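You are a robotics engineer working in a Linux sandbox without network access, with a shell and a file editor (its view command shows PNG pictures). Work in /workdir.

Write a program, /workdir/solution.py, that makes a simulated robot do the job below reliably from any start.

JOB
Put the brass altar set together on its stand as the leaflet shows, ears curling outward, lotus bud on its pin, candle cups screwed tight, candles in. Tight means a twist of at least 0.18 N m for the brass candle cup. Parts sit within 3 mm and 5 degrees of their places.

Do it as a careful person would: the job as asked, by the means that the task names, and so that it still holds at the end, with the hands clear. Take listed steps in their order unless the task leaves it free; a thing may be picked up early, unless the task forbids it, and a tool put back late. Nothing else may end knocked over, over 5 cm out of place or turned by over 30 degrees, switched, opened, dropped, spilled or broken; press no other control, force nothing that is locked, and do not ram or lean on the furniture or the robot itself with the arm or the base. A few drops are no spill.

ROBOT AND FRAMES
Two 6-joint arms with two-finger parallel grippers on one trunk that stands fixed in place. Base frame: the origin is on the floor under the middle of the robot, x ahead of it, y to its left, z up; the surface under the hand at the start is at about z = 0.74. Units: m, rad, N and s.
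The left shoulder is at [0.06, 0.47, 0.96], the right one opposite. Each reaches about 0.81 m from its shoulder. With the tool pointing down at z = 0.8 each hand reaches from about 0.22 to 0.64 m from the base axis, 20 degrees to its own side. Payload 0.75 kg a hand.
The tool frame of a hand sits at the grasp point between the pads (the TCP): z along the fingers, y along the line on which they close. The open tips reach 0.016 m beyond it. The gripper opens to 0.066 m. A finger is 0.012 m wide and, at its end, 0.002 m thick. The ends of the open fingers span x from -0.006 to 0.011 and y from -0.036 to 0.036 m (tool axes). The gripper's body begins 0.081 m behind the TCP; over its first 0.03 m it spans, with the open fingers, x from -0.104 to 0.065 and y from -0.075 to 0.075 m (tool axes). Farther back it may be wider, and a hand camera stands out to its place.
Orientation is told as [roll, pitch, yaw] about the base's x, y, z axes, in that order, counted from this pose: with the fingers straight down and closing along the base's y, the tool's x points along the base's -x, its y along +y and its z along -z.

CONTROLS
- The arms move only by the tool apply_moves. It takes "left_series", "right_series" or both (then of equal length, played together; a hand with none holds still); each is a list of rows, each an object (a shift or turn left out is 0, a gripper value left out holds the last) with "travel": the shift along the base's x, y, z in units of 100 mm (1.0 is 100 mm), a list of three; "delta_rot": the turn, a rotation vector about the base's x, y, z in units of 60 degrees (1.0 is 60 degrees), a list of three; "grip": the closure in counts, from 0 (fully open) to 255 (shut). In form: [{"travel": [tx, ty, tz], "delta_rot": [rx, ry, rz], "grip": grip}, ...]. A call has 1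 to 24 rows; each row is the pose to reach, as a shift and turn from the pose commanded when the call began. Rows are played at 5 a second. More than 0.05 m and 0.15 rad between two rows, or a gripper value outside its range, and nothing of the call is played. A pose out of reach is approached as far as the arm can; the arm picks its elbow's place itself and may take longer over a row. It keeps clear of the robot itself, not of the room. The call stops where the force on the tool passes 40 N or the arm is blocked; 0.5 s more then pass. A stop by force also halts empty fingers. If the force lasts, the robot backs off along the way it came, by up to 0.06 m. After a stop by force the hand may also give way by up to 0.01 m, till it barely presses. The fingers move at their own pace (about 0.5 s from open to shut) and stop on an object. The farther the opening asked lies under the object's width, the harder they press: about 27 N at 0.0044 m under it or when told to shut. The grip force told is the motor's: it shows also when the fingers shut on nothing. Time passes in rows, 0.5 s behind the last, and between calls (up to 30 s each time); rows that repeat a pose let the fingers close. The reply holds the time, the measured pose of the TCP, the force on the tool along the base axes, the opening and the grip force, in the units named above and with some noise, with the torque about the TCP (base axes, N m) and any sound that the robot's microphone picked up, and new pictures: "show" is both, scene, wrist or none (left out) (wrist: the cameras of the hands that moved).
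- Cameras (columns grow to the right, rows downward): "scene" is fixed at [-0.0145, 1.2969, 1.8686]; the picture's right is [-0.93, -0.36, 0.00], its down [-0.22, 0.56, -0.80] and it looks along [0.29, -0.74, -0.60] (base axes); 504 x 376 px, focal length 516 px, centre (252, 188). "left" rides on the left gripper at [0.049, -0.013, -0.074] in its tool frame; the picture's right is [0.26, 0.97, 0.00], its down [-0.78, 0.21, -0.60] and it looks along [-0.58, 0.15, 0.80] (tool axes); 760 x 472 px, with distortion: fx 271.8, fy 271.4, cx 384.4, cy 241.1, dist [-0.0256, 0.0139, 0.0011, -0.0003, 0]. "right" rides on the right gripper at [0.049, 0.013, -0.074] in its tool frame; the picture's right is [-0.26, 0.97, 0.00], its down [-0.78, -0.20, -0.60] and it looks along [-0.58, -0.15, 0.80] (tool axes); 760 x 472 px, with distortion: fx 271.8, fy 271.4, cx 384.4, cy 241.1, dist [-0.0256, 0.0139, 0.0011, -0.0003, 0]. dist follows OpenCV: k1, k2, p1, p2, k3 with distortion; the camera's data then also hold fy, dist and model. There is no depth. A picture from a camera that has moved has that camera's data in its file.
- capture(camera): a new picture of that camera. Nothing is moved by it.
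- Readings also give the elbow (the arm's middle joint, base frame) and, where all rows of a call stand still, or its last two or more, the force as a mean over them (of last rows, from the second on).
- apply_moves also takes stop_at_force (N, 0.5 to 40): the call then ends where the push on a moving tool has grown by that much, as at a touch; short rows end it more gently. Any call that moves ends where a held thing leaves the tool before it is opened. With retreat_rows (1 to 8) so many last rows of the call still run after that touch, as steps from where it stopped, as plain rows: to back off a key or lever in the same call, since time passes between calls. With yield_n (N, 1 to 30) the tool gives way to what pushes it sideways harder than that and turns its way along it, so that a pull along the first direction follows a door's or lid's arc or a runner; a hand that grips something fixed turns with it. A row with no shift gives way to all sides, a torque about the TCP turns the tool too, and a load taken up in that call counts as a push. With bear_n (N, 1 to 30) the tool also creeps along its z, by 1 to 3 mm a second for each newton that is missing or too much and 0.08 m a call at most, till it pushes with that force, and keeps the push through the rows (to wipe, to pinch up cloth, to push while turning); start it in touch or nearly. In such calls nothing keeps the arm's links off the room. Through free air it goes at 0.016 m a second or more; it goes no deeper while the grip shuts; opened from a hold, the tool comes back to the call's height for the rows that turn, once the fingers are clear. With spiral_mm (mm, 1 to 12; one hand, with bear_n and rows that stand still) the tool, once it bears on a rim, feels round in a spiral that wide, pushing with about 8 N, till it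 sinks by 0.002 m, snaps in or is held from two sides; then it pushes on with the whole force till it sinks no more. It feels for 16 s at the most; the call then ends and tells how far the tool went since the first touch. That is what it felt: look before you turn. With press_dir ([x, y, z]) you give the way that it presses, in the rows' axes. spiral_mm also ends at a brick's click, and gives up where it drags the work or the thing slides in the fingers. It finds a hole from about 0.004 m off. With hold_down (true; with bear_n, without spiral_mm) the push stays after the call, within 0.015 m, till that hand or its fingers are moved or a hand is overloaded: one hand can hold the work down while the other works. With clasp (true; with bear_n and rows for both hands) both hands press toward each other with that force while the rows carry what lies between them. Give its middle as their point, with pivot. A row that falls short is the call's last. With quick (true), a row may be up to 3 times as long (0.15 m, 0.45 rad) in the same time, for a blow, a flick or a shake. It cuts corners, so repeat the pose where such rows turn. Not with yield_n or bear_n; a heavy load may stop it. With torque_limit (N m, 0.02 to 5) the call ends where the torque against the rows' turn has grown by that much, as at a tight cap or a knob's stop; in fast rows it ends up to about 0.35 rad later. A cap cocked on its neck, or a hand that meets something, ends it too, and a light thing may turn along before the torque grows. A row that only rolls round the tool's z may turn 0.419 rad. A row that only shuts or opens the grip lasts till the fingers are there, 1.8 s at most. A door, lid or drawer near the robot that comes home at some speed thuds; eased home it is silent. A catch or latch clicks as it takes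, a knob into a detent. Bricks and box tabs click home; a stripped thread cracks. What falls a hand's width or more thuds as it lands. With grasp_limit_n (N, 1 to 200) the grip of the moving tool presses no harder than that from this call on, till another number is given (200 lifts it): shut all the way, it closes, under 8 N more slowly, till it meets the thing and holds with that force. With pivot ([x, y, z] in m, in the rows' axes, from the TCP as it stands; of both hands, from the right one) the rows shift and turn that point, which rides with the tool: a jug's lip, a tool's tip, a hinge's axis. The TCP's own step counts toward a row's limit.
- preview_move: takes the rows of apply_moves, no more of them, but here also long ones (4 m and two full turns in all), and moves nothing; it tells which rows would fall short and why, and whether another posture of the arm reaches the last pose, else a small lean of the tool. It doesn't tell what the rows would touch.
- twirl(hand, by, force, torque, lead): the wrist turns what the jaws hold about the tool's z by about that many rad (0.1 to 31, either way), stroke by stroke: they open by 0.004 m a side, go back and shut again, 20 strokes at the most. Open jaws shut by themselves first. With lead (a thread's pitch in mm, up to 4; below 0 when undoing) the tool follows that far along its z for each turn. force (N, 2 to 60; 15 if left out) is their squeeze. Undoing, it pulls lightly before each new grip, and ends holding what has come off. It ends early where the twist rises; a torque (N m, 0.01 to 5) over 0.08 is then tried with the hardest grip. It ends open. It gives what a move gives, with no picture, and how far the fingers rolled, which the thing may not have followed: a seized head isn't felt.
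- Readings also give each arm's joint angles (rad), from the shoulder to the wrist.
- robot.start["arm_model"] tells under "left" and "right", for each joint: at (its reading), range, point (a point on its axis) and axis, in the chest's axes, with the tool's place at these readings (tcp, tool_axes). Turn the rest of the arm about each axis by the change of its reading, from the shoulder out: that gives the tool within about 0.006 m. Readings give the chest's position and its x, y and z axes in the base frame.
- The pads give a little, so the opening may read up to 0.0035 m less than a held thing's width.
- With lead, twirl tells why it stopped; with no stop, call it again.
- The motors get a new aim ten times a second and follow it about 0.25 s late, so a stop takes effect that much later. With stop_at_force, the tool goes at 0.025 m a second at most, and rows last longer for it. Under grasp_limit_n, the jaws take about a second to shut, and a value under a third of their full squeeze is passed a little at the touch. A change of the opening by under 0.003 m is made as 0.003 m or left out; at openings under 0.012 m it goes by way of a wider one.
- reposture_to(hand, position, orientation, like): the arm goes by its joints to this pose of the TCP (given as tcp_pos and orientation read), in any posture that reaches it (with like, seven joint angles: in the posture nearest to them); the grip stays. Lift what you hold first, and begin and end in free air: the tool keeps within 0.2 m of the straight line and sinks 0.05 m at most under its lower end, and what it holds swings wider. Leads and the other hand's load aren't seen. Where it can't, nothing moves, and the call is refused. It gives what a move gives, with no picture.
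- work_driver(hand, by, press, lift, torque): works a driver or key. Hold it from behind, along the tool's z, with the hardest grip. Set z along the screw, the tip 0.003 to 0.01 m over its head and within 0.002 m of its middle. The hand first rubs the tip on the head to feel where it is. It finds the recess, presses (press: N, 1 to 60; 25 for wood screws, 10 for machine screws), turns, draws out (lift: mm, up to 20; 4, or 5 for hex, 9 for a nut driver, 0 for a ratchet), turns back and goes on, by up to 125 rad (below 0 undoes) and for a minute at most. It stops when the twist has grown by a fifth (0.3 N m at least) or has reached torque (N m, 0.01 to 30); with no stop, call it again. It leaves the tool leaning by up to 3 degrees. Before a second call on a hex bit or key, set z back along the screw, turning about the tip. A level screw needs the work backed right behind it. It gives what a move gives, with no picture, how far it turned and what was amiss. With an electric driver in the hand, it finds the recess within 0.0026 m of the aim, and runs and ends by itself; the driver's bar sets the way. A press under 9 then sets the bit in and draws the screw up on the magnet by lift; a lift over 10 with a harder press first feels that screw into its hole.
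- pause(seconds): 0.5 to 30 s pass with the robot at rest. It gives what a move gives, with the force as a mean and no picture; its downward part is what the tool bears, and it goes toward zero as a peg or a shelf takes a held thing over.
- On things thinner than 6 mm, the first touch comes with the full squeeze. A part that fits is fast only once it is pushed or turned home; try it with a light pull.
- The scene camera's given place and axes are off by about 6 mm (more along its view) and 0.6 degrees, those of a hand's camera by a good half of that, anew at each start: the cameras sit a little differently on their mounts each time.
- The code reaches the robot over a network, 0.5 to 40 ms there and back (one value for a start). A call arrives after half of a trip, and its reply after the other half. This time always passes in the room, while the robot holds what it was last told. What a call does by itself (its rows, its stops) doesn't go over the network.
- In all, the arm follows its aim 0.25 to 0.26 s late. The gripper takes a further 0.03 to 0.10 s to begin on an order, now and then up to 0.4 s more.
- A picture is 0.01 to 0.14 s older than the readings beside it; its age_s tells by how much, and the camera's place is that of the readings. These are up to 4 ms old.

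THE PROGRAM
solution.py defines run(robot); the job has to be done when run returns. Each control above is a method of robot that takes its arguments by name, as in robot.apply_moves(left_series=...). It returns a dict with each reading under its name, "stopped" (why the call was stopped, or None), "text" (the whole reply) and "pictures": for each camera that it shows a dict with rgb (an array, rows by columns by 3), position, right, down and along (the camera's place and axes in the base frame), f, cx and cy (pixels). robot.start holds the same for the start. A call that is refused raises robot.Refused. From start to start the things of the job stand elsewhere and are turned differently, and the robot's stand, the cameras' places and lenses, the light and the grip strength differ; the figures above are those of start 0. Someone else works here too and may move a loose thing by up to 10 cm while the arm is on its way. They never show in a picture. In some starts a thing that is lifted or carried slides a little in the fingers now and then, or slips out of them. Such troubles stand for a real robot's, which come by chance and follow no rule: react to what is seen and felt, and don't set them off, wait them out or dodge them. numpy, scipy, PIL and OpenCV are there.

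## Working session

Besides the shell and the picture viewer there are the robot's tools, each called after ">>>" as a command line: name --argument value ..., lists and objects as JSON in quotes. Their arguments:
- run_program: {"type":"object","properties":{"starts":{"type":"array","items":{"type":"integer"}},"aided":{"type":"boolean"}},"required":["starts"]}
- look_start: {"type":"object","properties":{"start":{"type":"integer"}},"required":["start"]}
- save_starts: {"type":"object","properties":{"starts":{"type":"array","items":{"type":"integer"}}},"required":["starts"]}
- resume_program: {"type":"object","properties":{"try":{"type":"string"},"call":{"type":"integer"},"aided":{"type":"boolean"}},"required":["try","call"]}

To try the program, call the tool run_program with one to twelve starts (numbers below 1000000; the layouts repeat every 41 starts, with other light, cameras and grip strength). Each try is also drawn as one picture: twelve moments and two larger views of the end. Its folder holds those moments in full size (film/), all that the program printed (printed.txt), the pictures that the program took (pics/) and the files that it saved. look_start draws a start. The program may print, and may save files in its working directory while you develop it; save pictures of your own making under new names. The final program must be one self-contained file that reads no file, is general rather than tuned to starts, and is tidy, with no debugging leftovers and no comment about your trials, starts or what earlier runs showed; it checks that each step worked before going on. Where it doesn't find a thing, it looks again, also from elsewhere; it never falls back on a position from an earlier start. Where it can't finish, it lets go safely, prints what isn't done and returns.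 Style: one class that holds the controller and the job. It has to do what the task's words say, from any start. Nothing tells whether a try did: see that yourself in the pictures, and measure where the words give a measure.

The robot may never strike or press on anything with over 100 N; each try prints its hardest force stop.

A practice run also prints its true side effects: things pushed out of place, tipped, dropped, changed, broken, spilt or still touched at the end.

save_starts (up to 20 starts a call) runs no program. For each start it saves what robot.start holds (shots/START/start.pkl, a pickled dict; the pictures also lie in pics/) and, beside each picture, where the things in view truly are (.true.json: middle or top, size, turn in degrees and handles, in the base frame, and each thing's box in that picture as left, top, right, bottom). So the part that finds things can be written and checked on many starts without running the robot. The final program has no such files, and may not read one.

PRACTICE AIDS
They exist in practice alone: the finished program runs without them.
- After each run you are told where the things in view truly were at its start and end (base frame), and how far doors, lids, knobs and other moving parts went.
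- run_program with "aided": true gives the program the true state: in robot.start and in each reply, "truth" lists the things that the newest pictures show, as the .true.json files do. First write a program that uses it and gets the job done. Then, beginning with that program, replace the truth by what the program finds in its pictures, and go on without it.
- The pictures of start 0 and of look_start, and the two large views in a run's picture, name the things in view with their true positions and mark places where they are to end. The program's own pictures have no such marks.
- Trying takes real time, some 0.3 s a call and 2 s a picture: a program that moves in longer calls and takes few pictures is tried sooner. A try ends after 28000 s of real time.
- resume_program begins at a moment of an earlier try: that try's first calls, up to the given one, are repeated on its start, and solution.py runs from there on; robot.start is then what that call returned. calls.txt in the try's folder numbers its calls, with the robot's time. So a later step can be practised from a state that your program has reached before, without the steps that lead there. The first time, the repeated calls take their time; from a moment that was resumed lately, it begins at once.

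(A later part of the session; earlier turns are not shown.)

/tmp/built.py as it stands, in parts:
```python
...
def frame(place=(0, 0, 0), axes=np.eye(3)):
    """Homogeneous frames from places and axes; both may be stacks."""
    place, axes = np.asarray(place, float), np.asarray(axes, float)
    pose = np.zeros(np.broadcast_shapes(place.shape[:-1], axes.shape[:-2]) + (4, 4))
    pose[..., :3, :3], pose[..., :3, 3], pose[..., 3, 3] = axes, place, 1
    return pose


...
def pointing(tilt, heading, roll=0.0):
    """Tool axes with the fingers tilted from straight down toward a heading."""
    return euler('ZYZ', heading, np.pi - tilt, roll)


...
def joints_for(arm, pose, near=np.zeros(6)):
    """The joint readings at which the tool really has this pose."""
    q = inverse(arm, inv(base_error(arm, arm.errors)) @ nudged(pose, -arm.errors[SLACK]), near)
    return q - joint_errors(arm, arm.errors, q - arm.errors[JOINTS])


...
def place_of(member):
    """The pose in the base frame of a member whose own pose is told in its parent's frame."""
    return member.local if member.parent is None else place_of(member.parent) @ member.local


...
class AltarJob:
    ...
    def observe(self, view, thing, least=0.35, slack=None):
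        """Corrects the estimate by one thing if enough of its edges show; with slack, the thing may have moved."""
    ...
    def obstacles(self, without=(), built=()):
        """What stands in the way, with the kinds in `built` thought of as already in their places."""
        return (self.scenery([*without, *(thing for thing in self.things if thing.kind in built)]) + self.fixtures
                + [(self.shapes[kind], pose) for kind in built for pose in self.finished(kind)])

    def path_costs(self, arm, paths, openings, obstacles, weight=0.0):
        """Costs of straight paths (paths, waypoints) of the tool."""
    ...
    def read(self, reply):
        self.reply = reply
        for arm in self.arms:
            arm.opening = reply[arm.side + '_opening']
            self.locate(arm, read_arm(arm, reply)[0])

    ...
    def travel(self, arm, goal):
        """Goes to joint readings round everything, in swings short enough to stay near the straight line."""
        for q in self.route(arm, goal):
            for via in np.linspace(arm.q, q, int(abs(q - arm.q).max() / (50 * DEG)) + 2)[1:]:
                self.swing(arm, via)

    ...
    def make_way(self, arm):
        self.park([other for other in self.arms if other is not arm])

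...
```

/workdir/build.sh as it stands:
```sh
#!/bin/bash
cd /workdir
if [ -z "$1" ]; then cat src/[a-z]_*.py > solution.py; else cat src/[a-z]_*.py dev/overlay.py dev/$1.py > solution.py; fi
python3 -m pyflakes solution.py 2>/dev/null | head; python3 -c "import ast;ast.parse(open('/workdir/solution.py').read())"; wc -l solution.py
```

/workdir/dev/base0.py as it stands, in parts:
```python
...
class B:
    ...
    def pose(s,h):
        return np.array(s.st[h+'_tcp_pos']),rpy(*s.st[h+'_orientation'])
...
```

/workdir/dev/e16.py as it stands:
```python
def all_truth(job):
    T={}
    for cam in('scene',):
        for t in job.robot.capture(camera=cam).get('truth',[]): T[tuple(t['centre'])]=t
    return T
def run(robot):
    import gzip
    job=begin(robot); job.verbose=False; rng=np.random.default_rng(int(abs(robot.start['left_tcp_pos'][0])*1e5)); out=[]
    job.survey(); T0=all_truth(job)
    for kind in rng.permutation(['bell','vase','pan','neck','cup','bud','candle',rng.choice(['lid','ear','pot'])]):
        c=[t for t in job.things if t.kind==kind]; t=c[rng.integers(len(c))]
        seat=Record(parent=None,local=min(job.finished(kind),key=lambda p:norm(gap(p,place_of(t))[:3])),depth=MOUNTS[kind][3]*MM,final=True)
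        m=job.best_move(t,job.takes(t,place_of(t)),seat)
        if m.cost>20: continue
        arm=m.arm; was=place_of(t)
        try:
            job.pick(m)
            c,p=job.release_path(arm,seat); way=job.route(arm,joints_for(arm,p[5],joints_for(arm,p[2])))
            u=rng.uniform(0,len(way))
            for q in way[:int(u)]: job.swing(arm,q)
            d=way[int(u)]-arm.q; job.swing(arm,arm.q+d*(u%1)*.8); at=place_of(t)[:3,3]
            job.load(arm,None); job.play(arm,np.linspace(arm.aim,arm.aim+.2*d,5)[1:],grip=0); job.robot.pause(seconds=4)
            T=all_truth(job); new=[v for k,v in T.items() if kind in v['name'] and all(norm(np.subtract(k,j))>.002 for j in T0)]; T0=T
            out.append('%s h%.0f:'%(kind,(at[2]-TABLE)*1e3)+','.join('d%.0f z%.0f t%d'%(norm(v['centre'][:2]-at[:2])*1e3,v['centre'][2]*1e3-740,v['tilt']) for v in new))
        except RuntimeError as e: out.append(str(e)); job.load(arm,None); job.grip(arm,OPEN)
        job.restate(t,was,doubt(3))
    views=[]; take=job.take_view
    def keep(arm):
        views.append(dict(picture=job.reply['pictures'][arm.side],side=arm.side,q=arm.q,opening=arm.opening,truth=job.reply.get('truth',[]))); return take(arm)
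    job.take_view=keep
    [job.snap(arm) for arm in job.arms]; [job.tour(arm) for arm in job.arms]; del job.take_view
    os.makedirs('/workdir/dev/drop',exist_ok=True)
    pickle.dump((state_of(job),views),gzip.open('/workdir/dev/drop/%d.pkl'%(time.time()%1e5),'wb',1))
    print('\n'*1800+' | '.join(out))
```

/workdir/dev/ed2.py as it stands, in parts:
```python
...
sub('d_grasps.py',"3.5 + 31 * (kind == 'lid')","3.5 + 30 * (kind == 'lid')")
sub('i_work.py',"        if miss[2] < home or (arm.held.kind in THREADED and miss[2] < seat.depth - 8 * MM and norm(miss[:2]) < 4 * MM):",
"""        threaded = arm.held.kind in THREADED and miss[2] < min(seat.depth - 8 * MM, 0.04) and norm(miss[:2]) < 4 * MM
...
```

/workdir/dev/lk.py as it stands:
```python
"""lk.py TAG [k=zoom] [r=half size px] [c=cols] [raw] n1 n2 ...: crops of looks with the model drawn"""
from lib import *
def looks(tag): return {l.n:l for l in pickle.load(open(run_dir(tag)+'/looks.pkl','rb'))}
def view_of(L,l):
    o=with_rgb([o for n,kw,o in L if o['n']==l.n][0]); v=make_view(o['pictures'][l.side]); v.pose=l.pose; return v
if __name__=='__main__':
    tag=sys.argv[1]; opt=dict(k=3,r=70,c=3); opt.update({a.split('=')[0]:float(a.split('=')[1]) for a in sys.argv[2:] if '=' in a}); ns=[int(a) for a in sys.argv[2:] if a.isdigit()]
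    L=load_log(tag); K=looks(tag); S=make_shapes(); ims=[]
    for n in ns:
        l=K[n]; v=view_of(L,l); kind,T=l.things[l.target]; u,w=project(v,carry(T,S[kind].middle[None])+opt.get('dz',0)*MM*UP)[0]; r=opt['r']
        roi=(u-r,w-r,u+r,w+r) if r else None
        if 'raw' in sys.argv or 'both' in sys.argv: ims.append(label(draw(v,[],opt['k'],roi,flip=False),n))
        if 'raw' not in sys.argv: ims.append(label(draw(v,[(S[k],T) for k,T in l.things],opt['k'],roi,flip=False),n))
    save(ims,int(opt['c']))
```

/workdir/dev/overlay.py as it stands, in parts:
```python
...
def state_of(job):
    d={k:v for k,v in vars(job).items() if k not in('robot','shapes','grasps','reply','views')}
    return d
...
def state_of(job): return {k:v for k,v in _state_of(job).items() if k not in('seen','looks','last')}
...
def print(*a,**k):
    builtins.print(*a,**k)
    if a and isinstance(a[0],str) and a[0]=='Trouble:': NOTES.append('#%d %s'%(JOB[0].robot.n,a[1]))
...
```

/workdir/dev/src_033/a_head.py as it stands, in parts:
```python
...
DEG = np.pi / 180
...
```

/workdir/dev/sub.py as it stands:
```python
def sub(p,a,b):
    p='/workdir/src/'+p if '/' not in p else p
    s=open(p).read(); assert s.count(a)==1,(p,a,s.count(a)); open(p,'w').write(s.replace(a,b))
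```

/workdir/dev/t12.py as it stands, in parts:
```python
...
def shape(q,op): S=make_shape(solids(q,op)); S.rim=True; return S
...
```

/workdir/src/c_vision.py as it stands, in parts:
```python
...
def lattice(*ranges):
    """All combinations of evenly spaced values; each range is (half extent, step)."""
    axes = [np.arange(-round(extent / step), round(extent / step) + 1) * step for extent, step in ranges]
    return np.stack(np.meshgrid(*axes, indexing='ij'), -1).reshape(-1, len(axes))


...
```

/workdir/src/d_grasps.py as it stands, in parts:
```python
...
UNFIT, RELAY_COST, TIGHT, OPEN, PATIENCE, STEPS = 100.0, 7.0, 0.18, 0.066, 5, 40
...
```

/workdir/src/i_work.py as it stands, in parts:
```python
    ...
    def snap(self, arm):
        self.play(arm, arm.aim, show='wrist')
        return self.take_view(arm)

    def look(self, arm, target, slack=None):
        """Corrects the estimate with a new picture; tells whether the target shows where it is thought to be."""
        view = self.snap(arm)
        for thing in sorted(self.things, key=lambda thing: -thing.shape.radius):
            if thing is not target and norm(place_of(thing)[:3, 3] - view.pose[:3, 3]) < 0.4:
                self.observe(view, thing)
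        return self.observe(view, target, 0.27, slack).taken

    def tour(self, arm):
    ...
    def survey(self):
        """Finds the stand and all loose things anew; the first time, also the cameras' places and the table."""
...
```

```bash
cd /workdir/dev && cat > ed6.py <<'E'
from sub import sub
sub('i_work.py','''    def look(self, arm, target, slack=None):
        """Corrects the estimate with a new picture; tells whether the target shows where it is thought to be."""
        view = self.snap(arm)
        for thing in sorted(self.things, key=lambda thing: -thing.shape.radius):
            if thing is not target and norm(place_of(thing)[:3, 3] - view.pose[:3, 3]) < 0.4:
                self.observe(view, thing)
        return self.observe(view, target, 0.27, slack).taken
''','''    def glance(self, arm, without=None):
        """A new picture, by which the estimate has been corrected."""
        view = self.snap(arm)
        for thing in self.things:
            if thing is not without and norm(place_of(thing)[:3, 3] - view.pose[:3, 3]) < 0.4:
                self.observe(view, thing)
        return view

    def look(self, arm, target, slack=None):
        """Tells whether a new picture shows the target where it is thought to be."""
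        return self.observe(self.glance(arm, target), target, 0.27, slack).taken

    def inspect(self, point):
        """Close pictures of a place from several sides."""
        arm, views = min(self.arms, key=lambda arm: norm(arm.shoulder - point)), []
        axes = pointing(*lattice((30, 15), (180, 15)).T * DEG)
        tools = frame(point - 0.075 * axes[..., 2], axes)
        eyes = (tools @ arm.camera.local)[:, :3, 3]
        costs = self.path_costs(arm, np.stack([tools] * 3, 1), OPEN, self.obstacles())
        self.make_way(arm)
        while len(views) < 4 and costs.min() < UNFIT:
            self.travel(arm, joints_for(arm, tools[costs.argmin()]))
            views.append(self.glance(arm))
            costs += 12 * np.exp(-(norm(eyes - eyes[costs.argmin()], axis=1) / 0.1) ** 2)
        return views
''')
E
python3 ed6.py; python3 - <<'E'
s=open('/workdir/dev/e16.py').read()
s=s.replace("rng.permutation(['bell','vase','pan','neck','cup','bud','candle',rng.choice(['lid','ear','pot'])])","rng.permutation(['neck','vase','pan','neck','cup','bud','ear',rng.choice(['lid','bell','pot'])])")
s=s.replace("c=[t for t in job.things if t.kind==kind]; t=c[rng.integers(len(c))]","c=[t for t in job.things if t.kind==kind and not hasattr(t,'used')]; t=c[rng.integers(len(c))]; t.used=1")
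s=s.replace("job.survey(); T0=all_truth(job)","job.survey(); T0=all_truth(job); first=[t['centre'] for _,_,o in job.robot.log for t in o.get('truth',[])]")
s=s.replace("; del job.take_view\n","""
    import copy; st=copy.deepcopy(state_of(job)); T={tuple(t['centre']):t for v in views for t in v['truth']}; seen=[]
    for c,t in T.items():
        if 'brass' in t['name'] and c[2]>.7 and min(norm(np.subtract(c,f)) for f in first+seen)>.004:
            n=len(views); seen.append(c)
            try: job.inspect(np.array(c))
            except RuntimeError as e: out.append(str(e))
            for v in views[n:]: v['of']=t
    del job.take_view
""").replace("(state_of(job),views)","(st,views)").replace("/drop","/drop2")
s=s.replace("'\\n'*1800+","'\\n'*2400+")
open('/workdir/dev/e17.py','w').write(s)
E
cd .. && ./build.sh e17
```

```text
1895 solution.py
```

>>> run_program --starts '[43,44,47,53]' --aided true

```text
start 43: the program crashed; ended at 385 s after 313 calls; force stops 0; side effects: altar cup1 was dropped, not set down; altar vase0 was dropped, not set down; altar bell0 was dropped, not set down; altar neck1 was dropped, not set down; picture: runs/035_start43/film.png
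truly, at the start (base frame, m): brass bell piece middle [0.235, 0.299, 0.755], turned 42.0 degrees; brass vase piece middle [0.544, -0.308, 0.763], turned 171.0 degrees; brass drip pan middle [0.546, 0.276, 0.747], turned -118.0 degrees; brass neck piece middle [0.361, 0.344, 0.752], turned -56.0 degrees; red altar candle middle [0.251, -0.248, 0.775], turned -95.0 degrees; brass censer ear middle [0.478, -0.248, 0.748], turned 104.0 degrees; brass bell piece middle [0.62, -0.383, 0.755], turned -94.0 degrees; brass vase piece middle [0.447, 0.368, 0.763], turned -84.0 degrees; brass drip pan middle [0.386, -0.435, 0.747], turned 130.0 degrees; brass neck piece middle [0.526, -0.188, 0.752], turned -178.0 degrees; red altar candle middle [0.247, -0.292, 0.775], turned -95.0 degrees; brass censer ear middle [0.236, -0.411, 0.774], turned -95.0 degrees; brass censer pot middle [0.274, 0.175, 0.777], turned 135.0 degrees; brass censer lid middle [0.311, 0.021, 0.765], turned 103.0 degrees; brass lotus bud middle [0.324, -0.175, 0.758], turned -79.0 degrees; brass candle cup middle [0.316, 0.414, 0.757], turned 41.0 degrees
truly, at the end (base frame, m): brass bell piece middle [0.364, 0.233, 0.755], turned 65.0 degrees; brass drip pan middle [0.545, 0.193, 0.747], turned -120.0 degrees; brass neck piece middle [0.359, 0.343, 0.752], turned -57.0 degrees; red altar candle middle [0.251, -0.248, 0.775], turned -95.0 degrees; brass bell piece middle [0.62, -0.383, 0.755], turned -94.0 degrees; brass vase piece middle [0.447, 0.368, 0.763], turned -84.0 degrees; brass neck piece middle [0.593, -0.162, 0.752], turned -161.0 degrees; red altar candle middle [0.247, -0.292, 0.775], turned -95.0 degrees; brass censer ear middle [0.236, -0.411, 0.774], turned -95.0 degrees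; brass censer pot middle [0.274, 0.175, 0.777], turned 135.0 degrees; brass censer lid middle [0.311, 0.021, 0.765], turned 103.0 degrees; brass lotus bud middle [0.367, -0.132, 0.784], turned -74.0 degrees; brass candle cup middle [0.316, 0.414, 0.757], turned 41.0 degrees; brass candle cup middle [0.22, 0.435, 0.754], turned 53.0 degrees; rosewood altar stand middle [0.43, 0.01, 0.82], turned -90.0 degrees; pine holder middle [0.243, -0.33, 0.75], turned -95.0 degrees
tep [-0.2  0.2  0.  -0.2 -0.   0.1] | stand 0.65 1.0 | at [368.  240.9   0. ] lean 0.0 true [316. 414.] z[ 0. 34.] tilt 0 yaw 41.0 bad pan:0.00
  look #114 cup sup 0.55 n225 sur 1.6 step [ 0.3 -0.9 -0.1 -0.7  0.2  1.1] | stand 0.63 0.9 | at [368.1 240.1   0. ] lean 0.0 true [316. 414.] z[ 0. 34.] tilt 0 yaw 41.0 bad pan:0.00
    grip #117 open 26.3 force 31.5
  look #120 cup sup 0.61 n161 sur 2.0 step [ 1.3 -3.  -0.9 -1.4 -0.8 -0.3] | stand 0.66 0.6 | at [369.7 237.3  29. ] lean 1.4 true [316. 414.] z[ 0. 34.] tilt 0 yaw 41.0 bad pan:0.00
   ~~ #123 heard: thud, thud
PICK neck left at [362.  339.6] cost 0.6 tilt 0 head 57 -> seat [427.5 140.3]
    grip #127 open 40.0 force 0.0
  look #129 neck sup 0.57 n154 sur 1.3 step [-0.3  0.2  0.7  0.2  0.7 -0.5] | stand 0.00 0.0 | at [361.8 340.    0. ] lean 0.0 true [361. 344.] z[ 0. 24.] tilt 0 yaw -56.0 bad pan:0.00
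  look #131 neck sup 0.57 n208 sur 1.7 step [-0.3  0.1  0.9  0.2  0.6  0.2] | stand 0.00 0.0 | at [361.7 340.2   0. ] lean 0.0 true [361. 344.] z[ 0. 24.] tilt 0 yaw -56.0 bad pan:0.00
    grip #135 open 22.5 force 32.1
  look #138 neck sup 0.54 n193 sur 0.5 step [-0.6  0.3  0.6  0.4  0.6  0. ] | stand 0.00 0.0 | at [360.6 341.   31. ] lean 0.7 true [361. 344.] z[30. 54.] tilt 0 yaw -57.0 bad pan:0.00
PICK bell left at [235.4 297.3] cost 2.2 tilt 30 head -157 -> seat [427.5 140.4]
    grip #147 open 62.0 force 0.0
  look #149 bell sup 0.70 n164 sur 1.3 step [-1.2 -0.5 -0.4 -0.1  0.3  0.9] | stand 0.00 0.0 | at [234.4 297.1  -0. ] lean 0.0 true [235. 299.] z[ 0. 30.] tilt 0 yaw 42.0 
  look #151 bell sup 0.65 n201 sur 1.0 step [-0.4 -0.6 -0.2 -0.1  0.3  1.1] | stand 0.00 0.0 | at [234.1 296.4  -0. ] lean 0.0 true [235. 299.] z[ 0. 30.] tilt 0 yaw 42.0 
    grip #154 open 44.9 force 31.8
  look #157 bell sup 0.62 n195 sur 0.5 step [-0.1 -0.2  0.3  0.   0.2  0.7] | stand 0.00 0.0 | at [233.2 295.7  31.8] lean 0.7 true [234. 299.] z[32. 62.] tilt 0 yaw 42.0 
   ~~ #159 heard: thud
Traceback (most recent call last):
  File "solution.py", line 1894, in run
    pickle.dump((st,views),gzip.open('/workdir/dev/drop2/%d.pkl'%(time.time()%1e5),'wb',1))
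    ~~~~~~~~~~~^^^^^^^^^^^^^^^^^^^^^^^^^^^^^^^^^^^^^^^^^^^^^^^^^^^^^^^^^^^^^^^^^^^^^^^^^^^^
AttributeError: Can't get local object 'run.<locals>.keep'

start 44: the program crashed; ended at 427 s after 350 calls; force stops 0; side effects: altar cup1 was dropped, not set down; altar pan1 was dropped, not set down; altar vase0 was dropped, not set down; altar neck0 was dropped, not set down; picture: runs/035_start44/film.png
truly, at the start (base frame, m): brass bell piece middle [0.458, 0.347, 0.755], turned -43.0 degrees; brass vase piece middle [0.365, -0.086, 0.763], turned -30.0 degrees; brass drip pan middle [0.568, 0.311, 0.747], turned -21.0 degrees; brass neck piece middle [0.593, 0.071, 0.752], turned -128.0 degrees; red altar candle middle [0.315, -0.168, 0.775], turned -90.0 degrees; brass censer ear middle [0.499, -0.287, 0.748], turned -138.0 degrees; brass bell piece middle [0.529, -0.396, 0.755], turned -63.0 degrees; brass drip pan middle [0.682, -0.311, 0.747], turned -165.0 degrees; brass neck piece middle [0.247, -0.111, 0.752], turned 49.0 degrees; red altar candle middle [0.315, -0.212, 0.775], turned -90.0 degrees; brass censer ear middle [0.315, -0.331, 0.774], turned -90.0 degrees; brass censer pot middle [0.314, 0.189, 0.777], turned 4.0 degrees; brass censer lid middle [0.511, -0.198, 0.765], turned -168.0 degrees; brass lotus bud middle [0.375, 0.117, 0.758], turned -121.0 degrees; brass candle cup middle [0.344, 0.366, 0.757], turned -56.0 degrees; brass candle cup middle [0.25, 0.288, 0.757], turned -153.0 degrees
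truly, at the end (base frame, m): brass bell piece middle [0.458, 0.347, 0.755], turned -43.0 degrees; brass vase piece middle [0.426, -0.151, 0.757], turned 119.0 degrees; brass drip pan middle [0.568, 0.311, 0.747], turned -21.0 degrees; brass neck piece middle [0.627, 0.13, 0.752], turned 143.0 degrees; red altar candle middle [0.315, -0.168, 0.775], turned -90.0 degrees; brass censer ear middle [0.499, -0.287, 0.748], turned -138.0 degrees; brass bell piece middle [0.529, -0.396, 0.755], turned -63.0 degrees; brass vase piece middle [0.6, 0.138, 0.763], turned -102.0 degrees; brass drip pan middle [0.48, -0.076, 0.783], turned -124.0 degrees; brass neck piece middle [0.263, -0.037, 0.752], turned -5.0 degrees; red altar candle middle [0.315, -0.212, 0.775], turned -90.0 degrees; brass censer ear middle [0.315, -0.331, 0.774], turned -90.0 degrees; brass censer pot middle [0.253, 0.309, 0.767], turned 62.0 degrees; brass censer lid middle [0.512, -0.201, 0.765], turned -164.0 degrees; brass lotus bud middle [0.419, 0.091, 0.784], turned -118.0 degrees; brass candle cup middle [0.431, 0.297, 0.754], turned -115.0 degrees
61 sur 2.0 step [-1.6 -1.1 -0.3 -0.2  0.8  1.2] | stand 0.57 0.7 | at [253.3 285.1  -0. ] lean 0.0 true [250. 288.] z[ 0. 34.] tilt 0 yaw -153.0 
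  look #118 cup sup 0.56 n194 sur 1.8 step [-0.5 -0.6 -0.2 -0.3  0.9  0.8] | stand 0.00 0.0 | at [253.  284.4  -0. ] lean 0.1 true [250. 288.] z[ 0. 34.] tilt 0 yaw -153.0 
    grip #121 open 26.3 force 29.0
  look #124 cup sup 0.66 n151 sur 0.8 step [ 0.2 -0.5 -0.1 -0.5  0.4 -0. ] | stand 0.00 0.0 | at [253.5 283.9  31.5] lean 0.7 true [251. 289.] z[32. 66.] tilt 0 yaw -153.0 
   ~~ #127 heard: thud
PICK pot left at [317.  186.3] cost 2.8 tilt 20 head 3 -> seat [481.8  55.5]
    grip #133 open 65.9 force 0.2
  look #135 pot sup 0.61 n513 sur 0.9 step [-0.4  0.5  0.2  0.   0.2 -0.2] | stand 0.64 1.5 | at [316.8 186.8   0.1] lean 0.0 true [314. 189.] z[ 0. 74.] tilt 0 yaw 4.0 bad cup:0.00 bud:0.00
  look #137 pot sup 0.59 n607 sur 1.0 step [-0.1  0.2  0.   0.1  0.2  0. ] | stand 0.65 1.0 | at [316.5 187.    0.1] lean 0.0 true [314. 189.] z[ 0. 74.] tilt 0 yaw 4.0 bad cup:0.00 bud:0.00
    grip #140 open 51.8 force 29.0
  look #143 pot sup 0.53 n664 sur 0.6 step [ 0.7 -0.1 -0.1 -0.3  0.   0.3] | stand 0.66 0.3 | at [316.3 188.2  29.6] lean 0.1 true [314. 191.] z[ 30. 104.] tilt 0 yaw 4.0 bad cup:0.00 bud:0.04
PICK neck left at [594.6  65.6] cost 0.7 tilt 30 head -22 -> seat [483.3 190.3]
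    grip #149 open 39.6 force 0.1
  look #151 neck sup 0.65 n169 sur 0.6 step [ 0.1  0.1  0.2  0.   0.3 -0.3] | stand 0.61 1.6 | at [594.7  65.7  -0. ] lean 0.0 true [593.  71.] z[ 0. 24.] tilt 0 yaw -128.0 
  look #153 neck sup 0.68 n205 sur 0.3 step [ 0.2  0.3  0.   0.1  0.1 -0.1] | stand 0.64 2.0 | at [594.8  66.1  -0. ] lean 0.0 true [593.  71.] z[ 0. 24.] tilt 0 yaw -128.0 
    grip #157 open 22.6 force 29.0
  look #160 neck sup 0.63 n190 sur 0.2 step [ 0.   0.   0.2  0.1 -0.4 -0.2] | stand 0.74 0.3 | at [595.2  65.7  30.6] lean 0.3 true [594.  71.] z[31. 55.] tilt 0 yaw -128.0 
   ~~ #162 heard: thud
Traceback (most recent call last):
  File "solution.py", line 1894, in run
    pickle.dump((st,views),gzip.open('/workdir/dev/drop2/%d.pkl'%(time.time()%1e5),'wb',1))
    ~~~~~~~~~~~^^^^^^^^^^^^^^^^^^^^^^^^^^^^^^^^^^^^^^^^^^^^^^^^^^^^^^^^^^^^^^^^^^^^^^^^^^^^
AttributeError: Can't get local object 'run.<locals>.keep'

start 47: the program crashed; ended at 448 s after 374 calls; force stops 0; side effects: none; picture: runs/035_start47/film.png
truly, at the start (base frame, m): brass bell piece middle [0.369, 0.08, 0.755], turned 76.0 degrees; brass vase piece middle [0.243, -0.319, 0.763], turned 19.0 degrees; brass drip pan middle [0.511, 0.282, 0.747], turned 50.0 degrees; brass neck piece middle [0.593, -0.025, 0.752], turned 31.0 degrees; red altar candle middle [0.306, -0.22, 0.775], turned -91.0 degrees; brass censer ear middle [0.28, -0.11, 0.748], turned 169.0 degrees; brass bell piece middle [0.498, -0.223, 0.755], turned 79.0 degrees; brass vase piece middle [0.217, 0.243, 0.763], turned 142.0 degrees; brass drip pan middle [0.663, -0.228, 0.747], turned 168.0 degrees; brass neck piece middle [0.356, -0.152, 0.752], turned 93.0 degrees; red altar candle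 middle [0.306, -0.264, 0.775], turned -91.0 degrees; brass censer ear middle [0.304, -0.383, 0.774], turned -91.0 degrees; brass censer pot middle [0.349, 0.317, 0.777], turned -150.0 degrees; brass censer lid middle [0.354, -0.011, 0.765], turned -60.0 degrees; brass lotus bud middle [0.327, 0.181, 0.758], turned 146.0 degrees; brass candle cup middle [0.556, 0.37, 0.757], turned 67.0 degrees
truly, at the end (base frame, m): brass bell piece middle [0.369, 0.08, 0.755], turned 76.0 degrees; brass drip pan middle [0.488, 0.245, 0.748], turned -32.0 degrees; brass neck piece middle [0.486, -0.078, 0.778], turned 76.0 degrees; red altar candle middle [0.304, -0.224, 0.775], turned -92.0 degrees; brass bell piece middle [0.503, -0.203, 0.757], turned -83.0 degrees; brass vase piece middle [0.266, 0.302, 0.762], turned 149.0 degrees; brass drip pan middle [0.663, -0.228, 0.747], turned 168.0 degrees; brass neck piece middle [0.349, -0.146, 0.752], turned 59.0 degrees; red altar candle middle [0.302, -0.268, 0.775], turned -91.0 degrees; brass censer ear middle [0.3, -0.388, 0.774], turned -91.0 degrees; brass censer pot middle [0.349, 0.317, 0.777], turned -150.0 degrees; brass censer lid middle [0.354, -0.011, 0.765], turned -60.0 degrees; brass lotus bud middle [0.336, 0.124, 0.754], turned 102.0 degrees; brass candle cup middle [0.558, 0.371, 0.757], turned 62.0 degrees; brass candle cup middle [0.267, -0.02, 0.757], turned 123.0 degrees; rosewood altar stand middle [0.48, 0.01, 0.82], turned -90.0 degrees
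7 180.5   0. ] lean 0.0 true [327. 181.] z[ 0. 37.] tilt 0 yaw 146.0 bad pan:0.13 vase:0.01
  look #133 bud sup 0.46 n124 sur 2.3 step [-1.  -0.4  0.8  0.   0.3 -1.3] | stand 0.74 0.6 | at [321.9 180.2   0.1] lean 0.0 true [327. 181.] z[ 0. 37.] tilt 0 yaw 146.0 bad pan:0.12
    grip #136 open 26.2 force 22.7
  look #139 bud sup 0.64 n124 sur 1.4 step [-0.4 -0.7  1.1  1.2 -2.2 -0.1] | stand 0.68 0.7 | at [320.4 180.6  30.8] lean 2.1 true [326. 182.] z[29. 66.] tilt 1 yaw 146.0 bad pan:0.10
   !! #140 stopped (left hand): the held thing left the tool; the commanded pose is now the measured one []
    grip #141 open 65.9 force 0.1
PICK neck right at [588.7 -26. ] cost 1.1 tilt 37 head 23 -> seat [ 475.8 -126. ]
    grip #147 open 39.9 force 0.0
  look #149 neck sup 0.65 n168 sur 0.9 step [-0.4 -0.4  0.3 -0.1  0.1  0.2] | stand 0.76 1.6 | at [588.4 -26.5  -0. ] lean 0.0 true [593. -25.] z[ 0. 24.] tilt 0 yaw 31.0 
  look #151 neck sup 0.66 n199 sur 0.8 step [-0.2 -0.1  0.3 -0.   0.1 -0.3] | stand 0.74 0.7 | at [588.3 -26.6   0. ] lean 0.0 true [593. -25.] z[ 0. 24.] tilt 0 yaw 31.0 
    grip #154 open 23.0 force 23.5
  look #157 neck sup 0.64 n195 sur 0.2 step [-0.1  0.1  0.  -0.1 -0.1 -0.1] | stand 0.77 0.5 | at [586.4 -27.8  29.3] lean 0.4 true [591. -26.] z[29. 53.] tilt 0 yaw 31.0 
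   ~~ #161 heard: thud
PICK ear right at [ 299.9 -370.1] cost 1.2 tilt 31 head 89 -> seat [476.1 -39.5]
    grip #167 open 31.9 force 0.0
  look #169 ear sup 0.71 n73 sur 0.6 step [-0.2 -0.5  0.3  0.   0.1  0.1] | stand  | at [ 299.7 -370.6   20.1] lean 1.2 true [ 304. -383.] z[ 4. 64.] tilt 3 yaw -91.0 
  look #171 ear sup 0.74 n96 sur 1.0 step [-0.  -0.1  0.5  0.   0.2 -0.2] | stand  | at [ 299.6 -370.6   20.2] lean 1.4 true [ 304. -383.] z[ 4. 64.] tilt 3 yaw -91.0 
    grip #175 open 15.6 force 22.3
   !! #177 stopped in row 2 (right hand): the held thing left the tool; the commanded pose is now the measured one []
    grip #178 open 65.9 force 0.1
Traceback (most recent call last):
  File "solution.py", line 1894, in run
    pickle.dump((st,views),gzip.open('/workdir/dev/drop2/%d.pkl'%(time.time()%1e5),'wb',1))
    ~~~~~~~~~~~^^^^^^^^^^^^^^^^^^^^^^^^^^^^^^^^^^^^^^^^^^^^^^^^^^^^^^^^^^^^^^^^^^^^^^^^^^^^
AttributeError: Can't get local object 'run.<locals>.keep'

start 53: the program crashed; ended at 261 s after 209 calls; force stops 0; side effects: altar neck0 was dropped, not set down; altar bell1 was dropped, not set down; altar pan0 was dropped, not set down; altar cup0 was dropped, not set down; picture: runs/035_start53/film.png
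truly, at the start (base frame, m): brass bell piece middle [0.276, 0.36, 0.755], turned 0.0 degrees; brass vase piece middle [0.487, -0.117, 0.763], turned -30.0 degrees; brass drip pan middle [0.463, 0.436, 0.747], turned 123.0 degrees; brass neck piece middle [0.524, 0.334, 0.752], turned 66.0 degrees; red altar candle middle [0.367, -0.124, 0.775], turned -108.0 degrees; brass censer ear middle [0.214, -0.135, 0.748], turned 72.0 degrees; brass bell piece middle [0.393, -0.354, 0.755], turned -51.0 degrees; brass vase piece middle [0.253, 0.469, 0.763], turned -81.0 degrees; brass drip pan middle [0.569, -0.259, 0.747], turned -162.0 degrees; brass neck piece middle [0.597, -0.093, 0.752], turned -142.0 degrees; red altar candle middle [0.353, -0.166, 0.775], turned -108.0 degrees; brass censer ear middle [0.315, -0.279, 0.774], turned -108.0 degrees; brass censer pot middle [0.326, 0.211, 0.777], turned 88.0 degrees; brass censer lid middle [0.335, 0.079, 0.765], turned 25.0 degrees; brass lotus bud middle [0.236, 0.007, 0.758], turned 79.0 degrees; brass candle cup middle [0.386, 0.354, 0.757], turned 15.0 degrees
truly, at the end (base frame, m): 
.7 | at [466.3 435.2   0. ] lean 0.0 true [463. 436.] z[ 0. 15.] tilt 0 yaw 123.0 bad neck:0.00
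  look #124 pan sup 0.62 n396 sur 0.8 step [ 0.2 -0.1  0.3 -0.2 -0.2 -0.4] | stand 0.00 0.0 | at [466.6 435.1   0. ] lean 0.0 true [463. 436.] z[ 0. 15.] tilt 0 yaw 123.0 bad neck:0.00
    grip #127 open 57.0 force 33.4
  look #130 pan sup 0.64 n417 sur 0.8 step [ 1.   0.2  0.4 -0.1 -0.3  0.5] | stand 0.00 0.0 | at [466.6 435.6  32.5] lean 0.2 true [464. 436.] z[33. 48.] tilt 0 yaw 123.0 bad neck:0.00
   ~~ #133 heard: thud
PICK bud left at [240.3   6.5] cost 0.4 tilt 22 head -128 -> seat [483.7 109.6]
    grip #139 open 42.9 force 0.0
  look #141 bud sup 0.56 n91 sur 2.3 step [ 0.3  2.5  1.5  0.4  0.1 -1.4] | stand 0.00 0.0 | at [240.8   8.3  -0. ] lean 0.0 true [236.   7.] z[ 0. 37.] tilt 0 yaw 79.0 
  look #143 bud sup 0.59 n112 sur 1.9 step [ 0.3  1.   1.1  0.3  0.2 -0.3] | stand 0.00 0.0 | at [241.3   9.    0. ] lean 0.0 true [236.   7.] z[ 0. 37.] tilt 0 yaw 79.0 
    grip #146 open 25.9 force 32.9
  look #149 bud sup 0.63 n103 sur 1.1 step [ 0.2  0.8  0.9 -0.7 -0.1  0. ] | stand 0.00 0.0 | at [240.9  10.1  30.4] lean 0.4 true [236.   8.] z[29. 67.] tilt 0 yaw 79.0 bad holder:0.18
   ~~ #151 heard: thud
   ~~ #152 heard: thud
PICK cup left at [389.2 352.8] cost 0.4 tilt 12 head 30 -> seat [483.3 244.6]
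    grip #157 open 47.0 force 0.0
  look #159 cup sup 0.58 n181 sur 0.8 step [-0.2 -0.1 -0.4 -0.2 -0.1  0.4] | stand 0.66 0.9 | at [389.  352.6  -0. ] lean 0.0 true [386. 354.] z[ 0. 34.] tilt 0 yaw 15.0 bad pan:0.00
  look #161 cup sup 0.55 n210 sur 0.8 step [ 0.1 -0.1 -0.3 -0.3  0.  -0.2] | stand 0.63 0.8 | at [389.1 352.5  -0. ] lean 0.0 true [386. 354.] z[ 0. 34.] tilt 0 yaw 15.0 bad pan:0.00
    grip #164 open 26.2 force 32.9
  look #167 cup sup 0.60 n148 sur 2.0 step [ 2.6  1.7 -1.4  0.7 -1.   0.1] | stand 0.67 1.2 | at [391.7 354.5  29.8] lean 1.2 true [386. 354.] z[32. 66.] tilt 0 yaw 15.0 bad pan:0.03
   ~~ #170 heard: thud
Traceback (most recent call last):
  File "solution.py", line 1894, in run
    pickle.dump((st,views),gzip.open('/workdir/dev/drop2/%d.pkl'%(time.time()%1e5),'wb',1))
    ~~~~~~~~~~~^^^^^^^^^^^^^^^^^^^^^^^^^^^^^^^^^^^^^^^^^^^^^^^^^^^^^^^^^^^^^^^^^^^^^^^^^^^^
AttributeError: Can't get local object 'run.<locals>.keep'
```

```bash
cd /workdir && sed -i "s/import copy; st=copy.deepcopy(state_of(job));/import copy; st=copy.deepcopy(state_of(job)); del st['take_view'];/" dev/e17.py && cat >> dev/e17.py <<'E'
_run=run
def run(robot):
    try: _run(robot)
    except Exception: print('\n'*2400+traceback.format_exc()[-400:])
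E
./build.sh e17; cat dev/tune.py; grep -v '^$' runs/035_start47/printed.txt | grep -B7 '#140' | head -3 | cut -c1-150
```

```text
1899 solution.py
from lk import *
def gather(kind,tags):
    V=[]
    for tag,ns in tags:
        L=load_log(tag); K=looks(tag); S=make_shapes()
        for n,l in K.items():
            if l.things[l.target][0]==kind and (ns is None or n in ns):
                v=view_of(L,l); cov=silhouette(v,[s*MM for s in finger_solids(l.opening)],l.tool); v.free=cv2.erode(1-cov,np.ones((7,7)),borderValue=0).astype(np.float32)
                v.T=v.T0=l.things[l.target][1]; v.n=n; v.others=[(S[k],T) for i,(k,T) in enumerate(l.things) if i!=l.target and norm(T[:3,3]-v.T[:3,3])<.2]; V.append(v)
    return V
def score(V,shape,w):
    tot=cnt=0
    for v in V:
        line=outline(v,shape,v.T,v.others,2.5)
        if len(line.points)<8: continue
        off,st=edges_near(v,line,3); e=(st*np.exp(-.5*(off/w)**2)).max(1); tot+=e.sum(); cnt+=len(e)
    return (tot-.25*cnt)/1000
def refit(V,shape,sd=doubt(.8,.8,.4,.4)):
    out=[]
    for v in V:
        f=fit(v,shape,v.T0,np.diag(sd**2),v.others); v.T=nudged(v.T0,f.step); out.append(f.support)
    return np.array(out)
def tune(V,make,P,fixed=(),steps=(.8,.8,.4,.4,.2,.2)):
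    P=dict(P); print(refit(V,make(Record(**P))))
    for st in steps:
        w=max(.8,st*2); best=score(V,make(Record(**P)),w)
        for k in P:
            if k in fixed: continue
            for d in (st,-st):
                moved=False
                for _ in range(4):
                    Q=dict(P,**{k:P[k]+d})
                    try: s=score(V,make(Record(**Q)),w)
                    except Exception: break
                    if s>best+2e-4: best,P,moved=s,Q,True
                    else: break
                if moved: break
        print(st,round(best,3),refit(V,make(Record(**P))),flush=True)
    print({k:round(float(x),1) for k,x in P.items()}); return P
def show(V,shape,k=2,r=135,c=3):
    ims=[]
    for v in V:
        u,w=project(v,carry(v.T,shape.middle[None]))[0]
        im=cv2.resize(v.rgb[:,:,::-1].copy(),None,fx=k,fy=k,interpolation=cv2.INTER_CUBIC)
        for a,b in (outline(v,shape,v.T,v.others,spacing=2.5).spots+.5)*k-.5: cv2.circle(im,(int(round(a)),int(round(b))),1,(255,0,255),-1)
        im=cv2.copyMakeBorder(im,*[2000]*4,cv2.BORDER_CONSTANT); x,y=int((u-r)*k)+2000,int((w-r)*k)+2000
        ims.append(label(im[y:y+int(2*r*k),x:x+int(2*r*k)].copy(),v.n))
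    save(ims,c)
   ~~ #123 heard: thud
PICK bud left at [323.8 180.8] cost 0.6 tilt 30 head 30 -> seat [476.1   9.1]
    grip #129 open 42.9 force 0.0
```

>>> run_program --starts '[43,44,47]' --aided true

```text
start 43: the program ran to its end; ended at 444 s after 357 calls; force stops 0; side effects: none; picture: runs/036_start43/film.png
truly, at the start (base frame, m): brass bell piece middle [0.235, 0.299, 0.755], turned 42.0 degrees; brass vase piece middle [0.544, -0.308, 0.763], turned 171.0 degrees; brass drip pan middle [0.546, 0.276, 0.747], turned -118.0 degrees; brass neck piece middle [0.361, 0.344, 0.752], turned -56.0 degrees; red altar candle middle [0.251, -0.248, 0.775], turned -95.0 degrees; brass censer ear middle [0.478, -0.248, 0.748], turned 104.0 degrees; brass bell piece middle [0.62, -0.383, 0.755], turned -94.0 degrees; brass vase piece middle [0.447, 0.368, 0.763], turned -84.0 degrees; brass drip pan middle [0.386, -0.435, 0.747], turned 130.0 degrees; brass neck piece middle [0.526, -0.188, 0.752], turned -178.0 degrees; red altar candle middle [0.247, -0.292, 0.775], turned -95.0 degrees; brass censer ear middle [0.236, -0.411, 0.774], turned -95.0 degrees; brass censer pot middle [0.274, 0.175, 0.777], turned 135.0 degrees; brass censer lid middle [0.311, 0.021, 0.765], turned 103.0 degrees; brass lotus bud middle [0.324, -0.175, 0.758], turned -79.0 degrees; brass candle cup middle [0.316, 0.414, 0.757], turned 41.0 degrees
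truly, at the end (base frame, m): brass bell piece middle [0.317, 0.39, 0.757], turned 34.0 degrees; brass vase piece middle [0.423, -0.194, 0.757], turned -101.0 degrees; brass drip pan middle [0.546, 0.276, 0.747], turned -118.0 degrees; red altar candle middle [0.251, -0.248, 0.775], turned -95.0 degrees; brass censer ear middle [0.478, -0.248, 0.748], turned 104.0 degrees; brass bell piece middle [0.62, -0.383, 0.755], turned -94.0 degrees; brass vase piece middle [0.447, 0.368, 0.763], turned -84.0 degrees; brass drip pan middle [0.392, -0.233, 0.747], turned 165.0 degrees; brass neck piece middle [0.507, -0.163, 0.752], turned -169.0 degrees; red altar candle middle [0.247, -0.292, 0.775], turned -95.0 degrees; brass censer ear middle [0.236, -0.411, 0.774], turned -95.0 degrees; brass censer pot middle [0.273, 0.176, 0.777], turned 136.0 degrees; brass censer lid middle [0.311, 0.021, 0.765], turned 103.0 degrees; brass lotus bud middle [0.366, -0.132, 0.784], turned -75.0 degrees; brass candle cup middle [0.343, 0.073, 0.754], turned 6.0 degrees; rosewood altar stand middle [0.43, 0.01, 0.82], turned -90.0 degrees











































































































































































































































































































































































































































































































































































































































































































































































































































































































































































































































































































































































































































































































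






































































































































































































































































































































































































































































































































































































































































































































































































































































































































































































































































































































neck h117:d9 z12 t0 | vase h145:d43 z17 t75 | pan h109:d21 z7 t0 | bud h73:d4 z44 t0 | cup h182:d67 z14 t88 | neck h31: | bell h130:d140 z17 t120

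start 44: the program ran to its end; ended at 435 s after 362 calls; force stops 0; side effects: none; picture: runs/036_start44/film.png
truly, at the start (base frame, m): brass bell piece middle [0.458, 0.347, 0.755], turned -43.0 degrees; brass vase piece middle [0.365, -0.086, 0.763], turned -30.0 degrees; brass drip pan middle [0.568, 0.311, 0.747], turned -21.0 degrees; brass neck piece middle [0.593, 0.071, 0.752], turned -128.0 degrees; red altar candle middle [0.315, -0.168, 0.775], turned -90.0 degrees; brass censer ear middle [0.499, -0.287, 0.748], turned -138.0 degrees; brass bell piece middle [0.529, -0.396, 0.755], turned -63.0 degrees; brass drip pan middle [0.682, -0.311, 0.747], turned -165.0 degrees; brass neck piece middle [0.247, -0.111, 0.752], turned 49.0 degrees; red altar candle middle [0.315, -0.212, 0.775], turned -90.0 degrees; brass censer ear middle [0.315, -0.331, 0.774], turned -90.0 degrees; brass censer pot middle [0.314, 0.189, 0.777], turned 4.0 degrees; brass censer lid middle [0.511, -0.198, 0.765], turned -168.0 degrees; brass lotus bud middle [0.375, 0.117, 0.758], turned -121.0 degrees; brass candle cup middle [0.344, 0.366, 0.757], turned -56.0 degrees; brass candle cup middle [0.25, 0.288, 0.757], turned -153.0 degrees
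truly, at the end (base frame, m): brass bell piece middle [0.458, 0.347, 0.755], turned -43.0 degrees; brass vase piece middle [0.365, -0.086, 0.763], turned -30.0 degrees; brass drip pan middle [0.568, 0.311, 0.747], turned -21.0 degrees; brass neck piece middle [0.543, 0.074, 0.778], turned -136.0 degrees; red altar candle middle [0.315, -0.168, 0.775], turned -90.0 degrees; brass censer ear middle [0.499, -0.287, 0.748], turned -138.0 degrees; brass bell piece middle [0.529, -0.396, 0.755], turned -63.0 degrees; brass vase piece middle [0.659, 0.214, 0.757], turned 174.0 degrees; brass drip pan middle [0.474, -0.025, 0.779], turned 160.0 degrees; brass neck piece middle [0.283, 0.114, 0.752], turned 70.0 degrees; red altar candle middle [0.315, -0.212, 0.775], turned -90.0 degrees; brass censer ear middle [0.315, -0.331, 0.774], turned -90.0 degrees; brass censer lid middle [0.511, -0.198, 0.765], turned -168.0 degrees; brass lotus bud middle [0.421, 0.094, 0.784], turned -117.0 degrees; brass candle cup middle [0.477, 0.27, 0.757], turned -44.0 degrees; rosewood altar stand middle [0.48, 0.06, 0.82], turned -90.0 degrees








































































































































































































































































































































































































































































































































































































































































































































































































































































































































































































































































































































































































































































































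








































































































































































































































































































































































































































































































































































































































































































































































































































































































































































































































































































































vase h182:d88 z17 t90 | pan h242:d52 z39 t169 | bud h77:d7 z44 t0 | neck h117:d7 z38 t0 | cup h181: | pot h85:d182 z28 t90 | neck h117:d221 z12 t0

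start 47: the program ran to its end; ended at 521 s after 429 calls; force stops 0; side effects: altar pan0 was dropped, not set down; altar neck1 was dropped, not set down; altar cup1 was dropped, not set down; altar vase0 was dropped, not set down; picture: runs/036_start47/film.png
truly, at the start (base frame, m): brass bell piece middle [0.369, 0.08, 0.755], turned 76.0 degrees; brass vase piece middle [0.243, -0.319, 0.763], turned 19.0 degrees; brass drip pan middle [0.511, 0.282, 0.747], turned 50.0 degrees; brass neck piece middle [0.593, -0.025, 0.752], turned 31.0 degrees; red altar candle middle [0.306, -0.22, 0.775], turned -91.0 degrees; brass censer ear middle [0.28, -0.11, 0.748], turned 169.0 degrees; brass bell piece middle [0.498, -0.223, 0.755], turned 79.0 degrees; brass vase piece middle [0.217, 0.243, 0.763], turned 142.0 degrees; brass drip pan middle [0.663, -0.228, 0.747], turned 168.0 degrees; brass neck piece middle [0.356, -0.152, 0.752], turned 93.0 degrees; red altar candle middle [0.306, -0.264, 0.775], turned -91.0 degrees; brass censer ear middle [0.304, -0.383, 0.774], turned -91.0 degrees; brass censer pot middle [0.349, 0.317, 0.777], turned -150.0 degrees; brass censer lid middle [0.354, -0.011, 0.765], turned -60.0 degrees; brass lotus bud middle [0.327, 0.181, 0.758], turned 146.0 degrees; brass candle cup middle [0.556, 0.37, 0.757], turned 67.0 degrees
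truly, at the end (base frame, m): brass bell piece middle [0.369, 0.079, 0.755], turned 79.0 degrees; brass drip pan middle [0.488, 0.247, 0.748], turned -18.0 degrees; brass neck piece middle [0.606, 0.013, 0.752], turned 152.0 degrees; red altar candle middle [0.386, -0.18, 0.775], turned -110.0 degrees; brass censer ear middle [0.275, -0.107, 0.748], turned 155.0 degrees; brass bell piece middle [0.499, -0.228, 0.755], turned 78.0 degrees; brass vase piece middle [0.217, 0.243, 0.763], turned 142.0 degrees; brass drip pan middle [0.663, -0.228, 0.747], turned 168.0 degrees; brass neck piece middle [0.291, -0.141, 0.752], turned 153.0 degrees; red altar candle middle [0.392, -0.224, 0.775], turned -92.0 degrees; brass censer ear middle [0.407, -0.342, 0.774], turned -83.0 degrees; brass censer pot middle [0.349, 0.317, 0.777], turned -150.0 degrees; brass censer lid middle [0.315, -0.056, 0.765], turned -59.0 degrees; brass lotus bud middle [0.394, 0.005, 0.753], turned -64.0 degrees; brass candle cup middle [0.556, 0.37, 0.757], turned 67.0 degrees; brass candle cup middle [0.393, -0.13, 0.754], turned 53.0 degrees















































































































































































































































































































































































































































































































































































































































































































































































































































































































































































































































































































































































































































































































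





































































































































































































































































































































































































































































































































































































































































































































































































































































































































































































































































































the bell has slipped | neck h65:d39 z12 t90 | cup h181: | vase h63:d294 z-677 t76 | pan h182:d57 z8 t180 | bud h96:d59 z13 t114 | neck h182:d189 z12 t90 | ear h74:d28 z37 t11
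```

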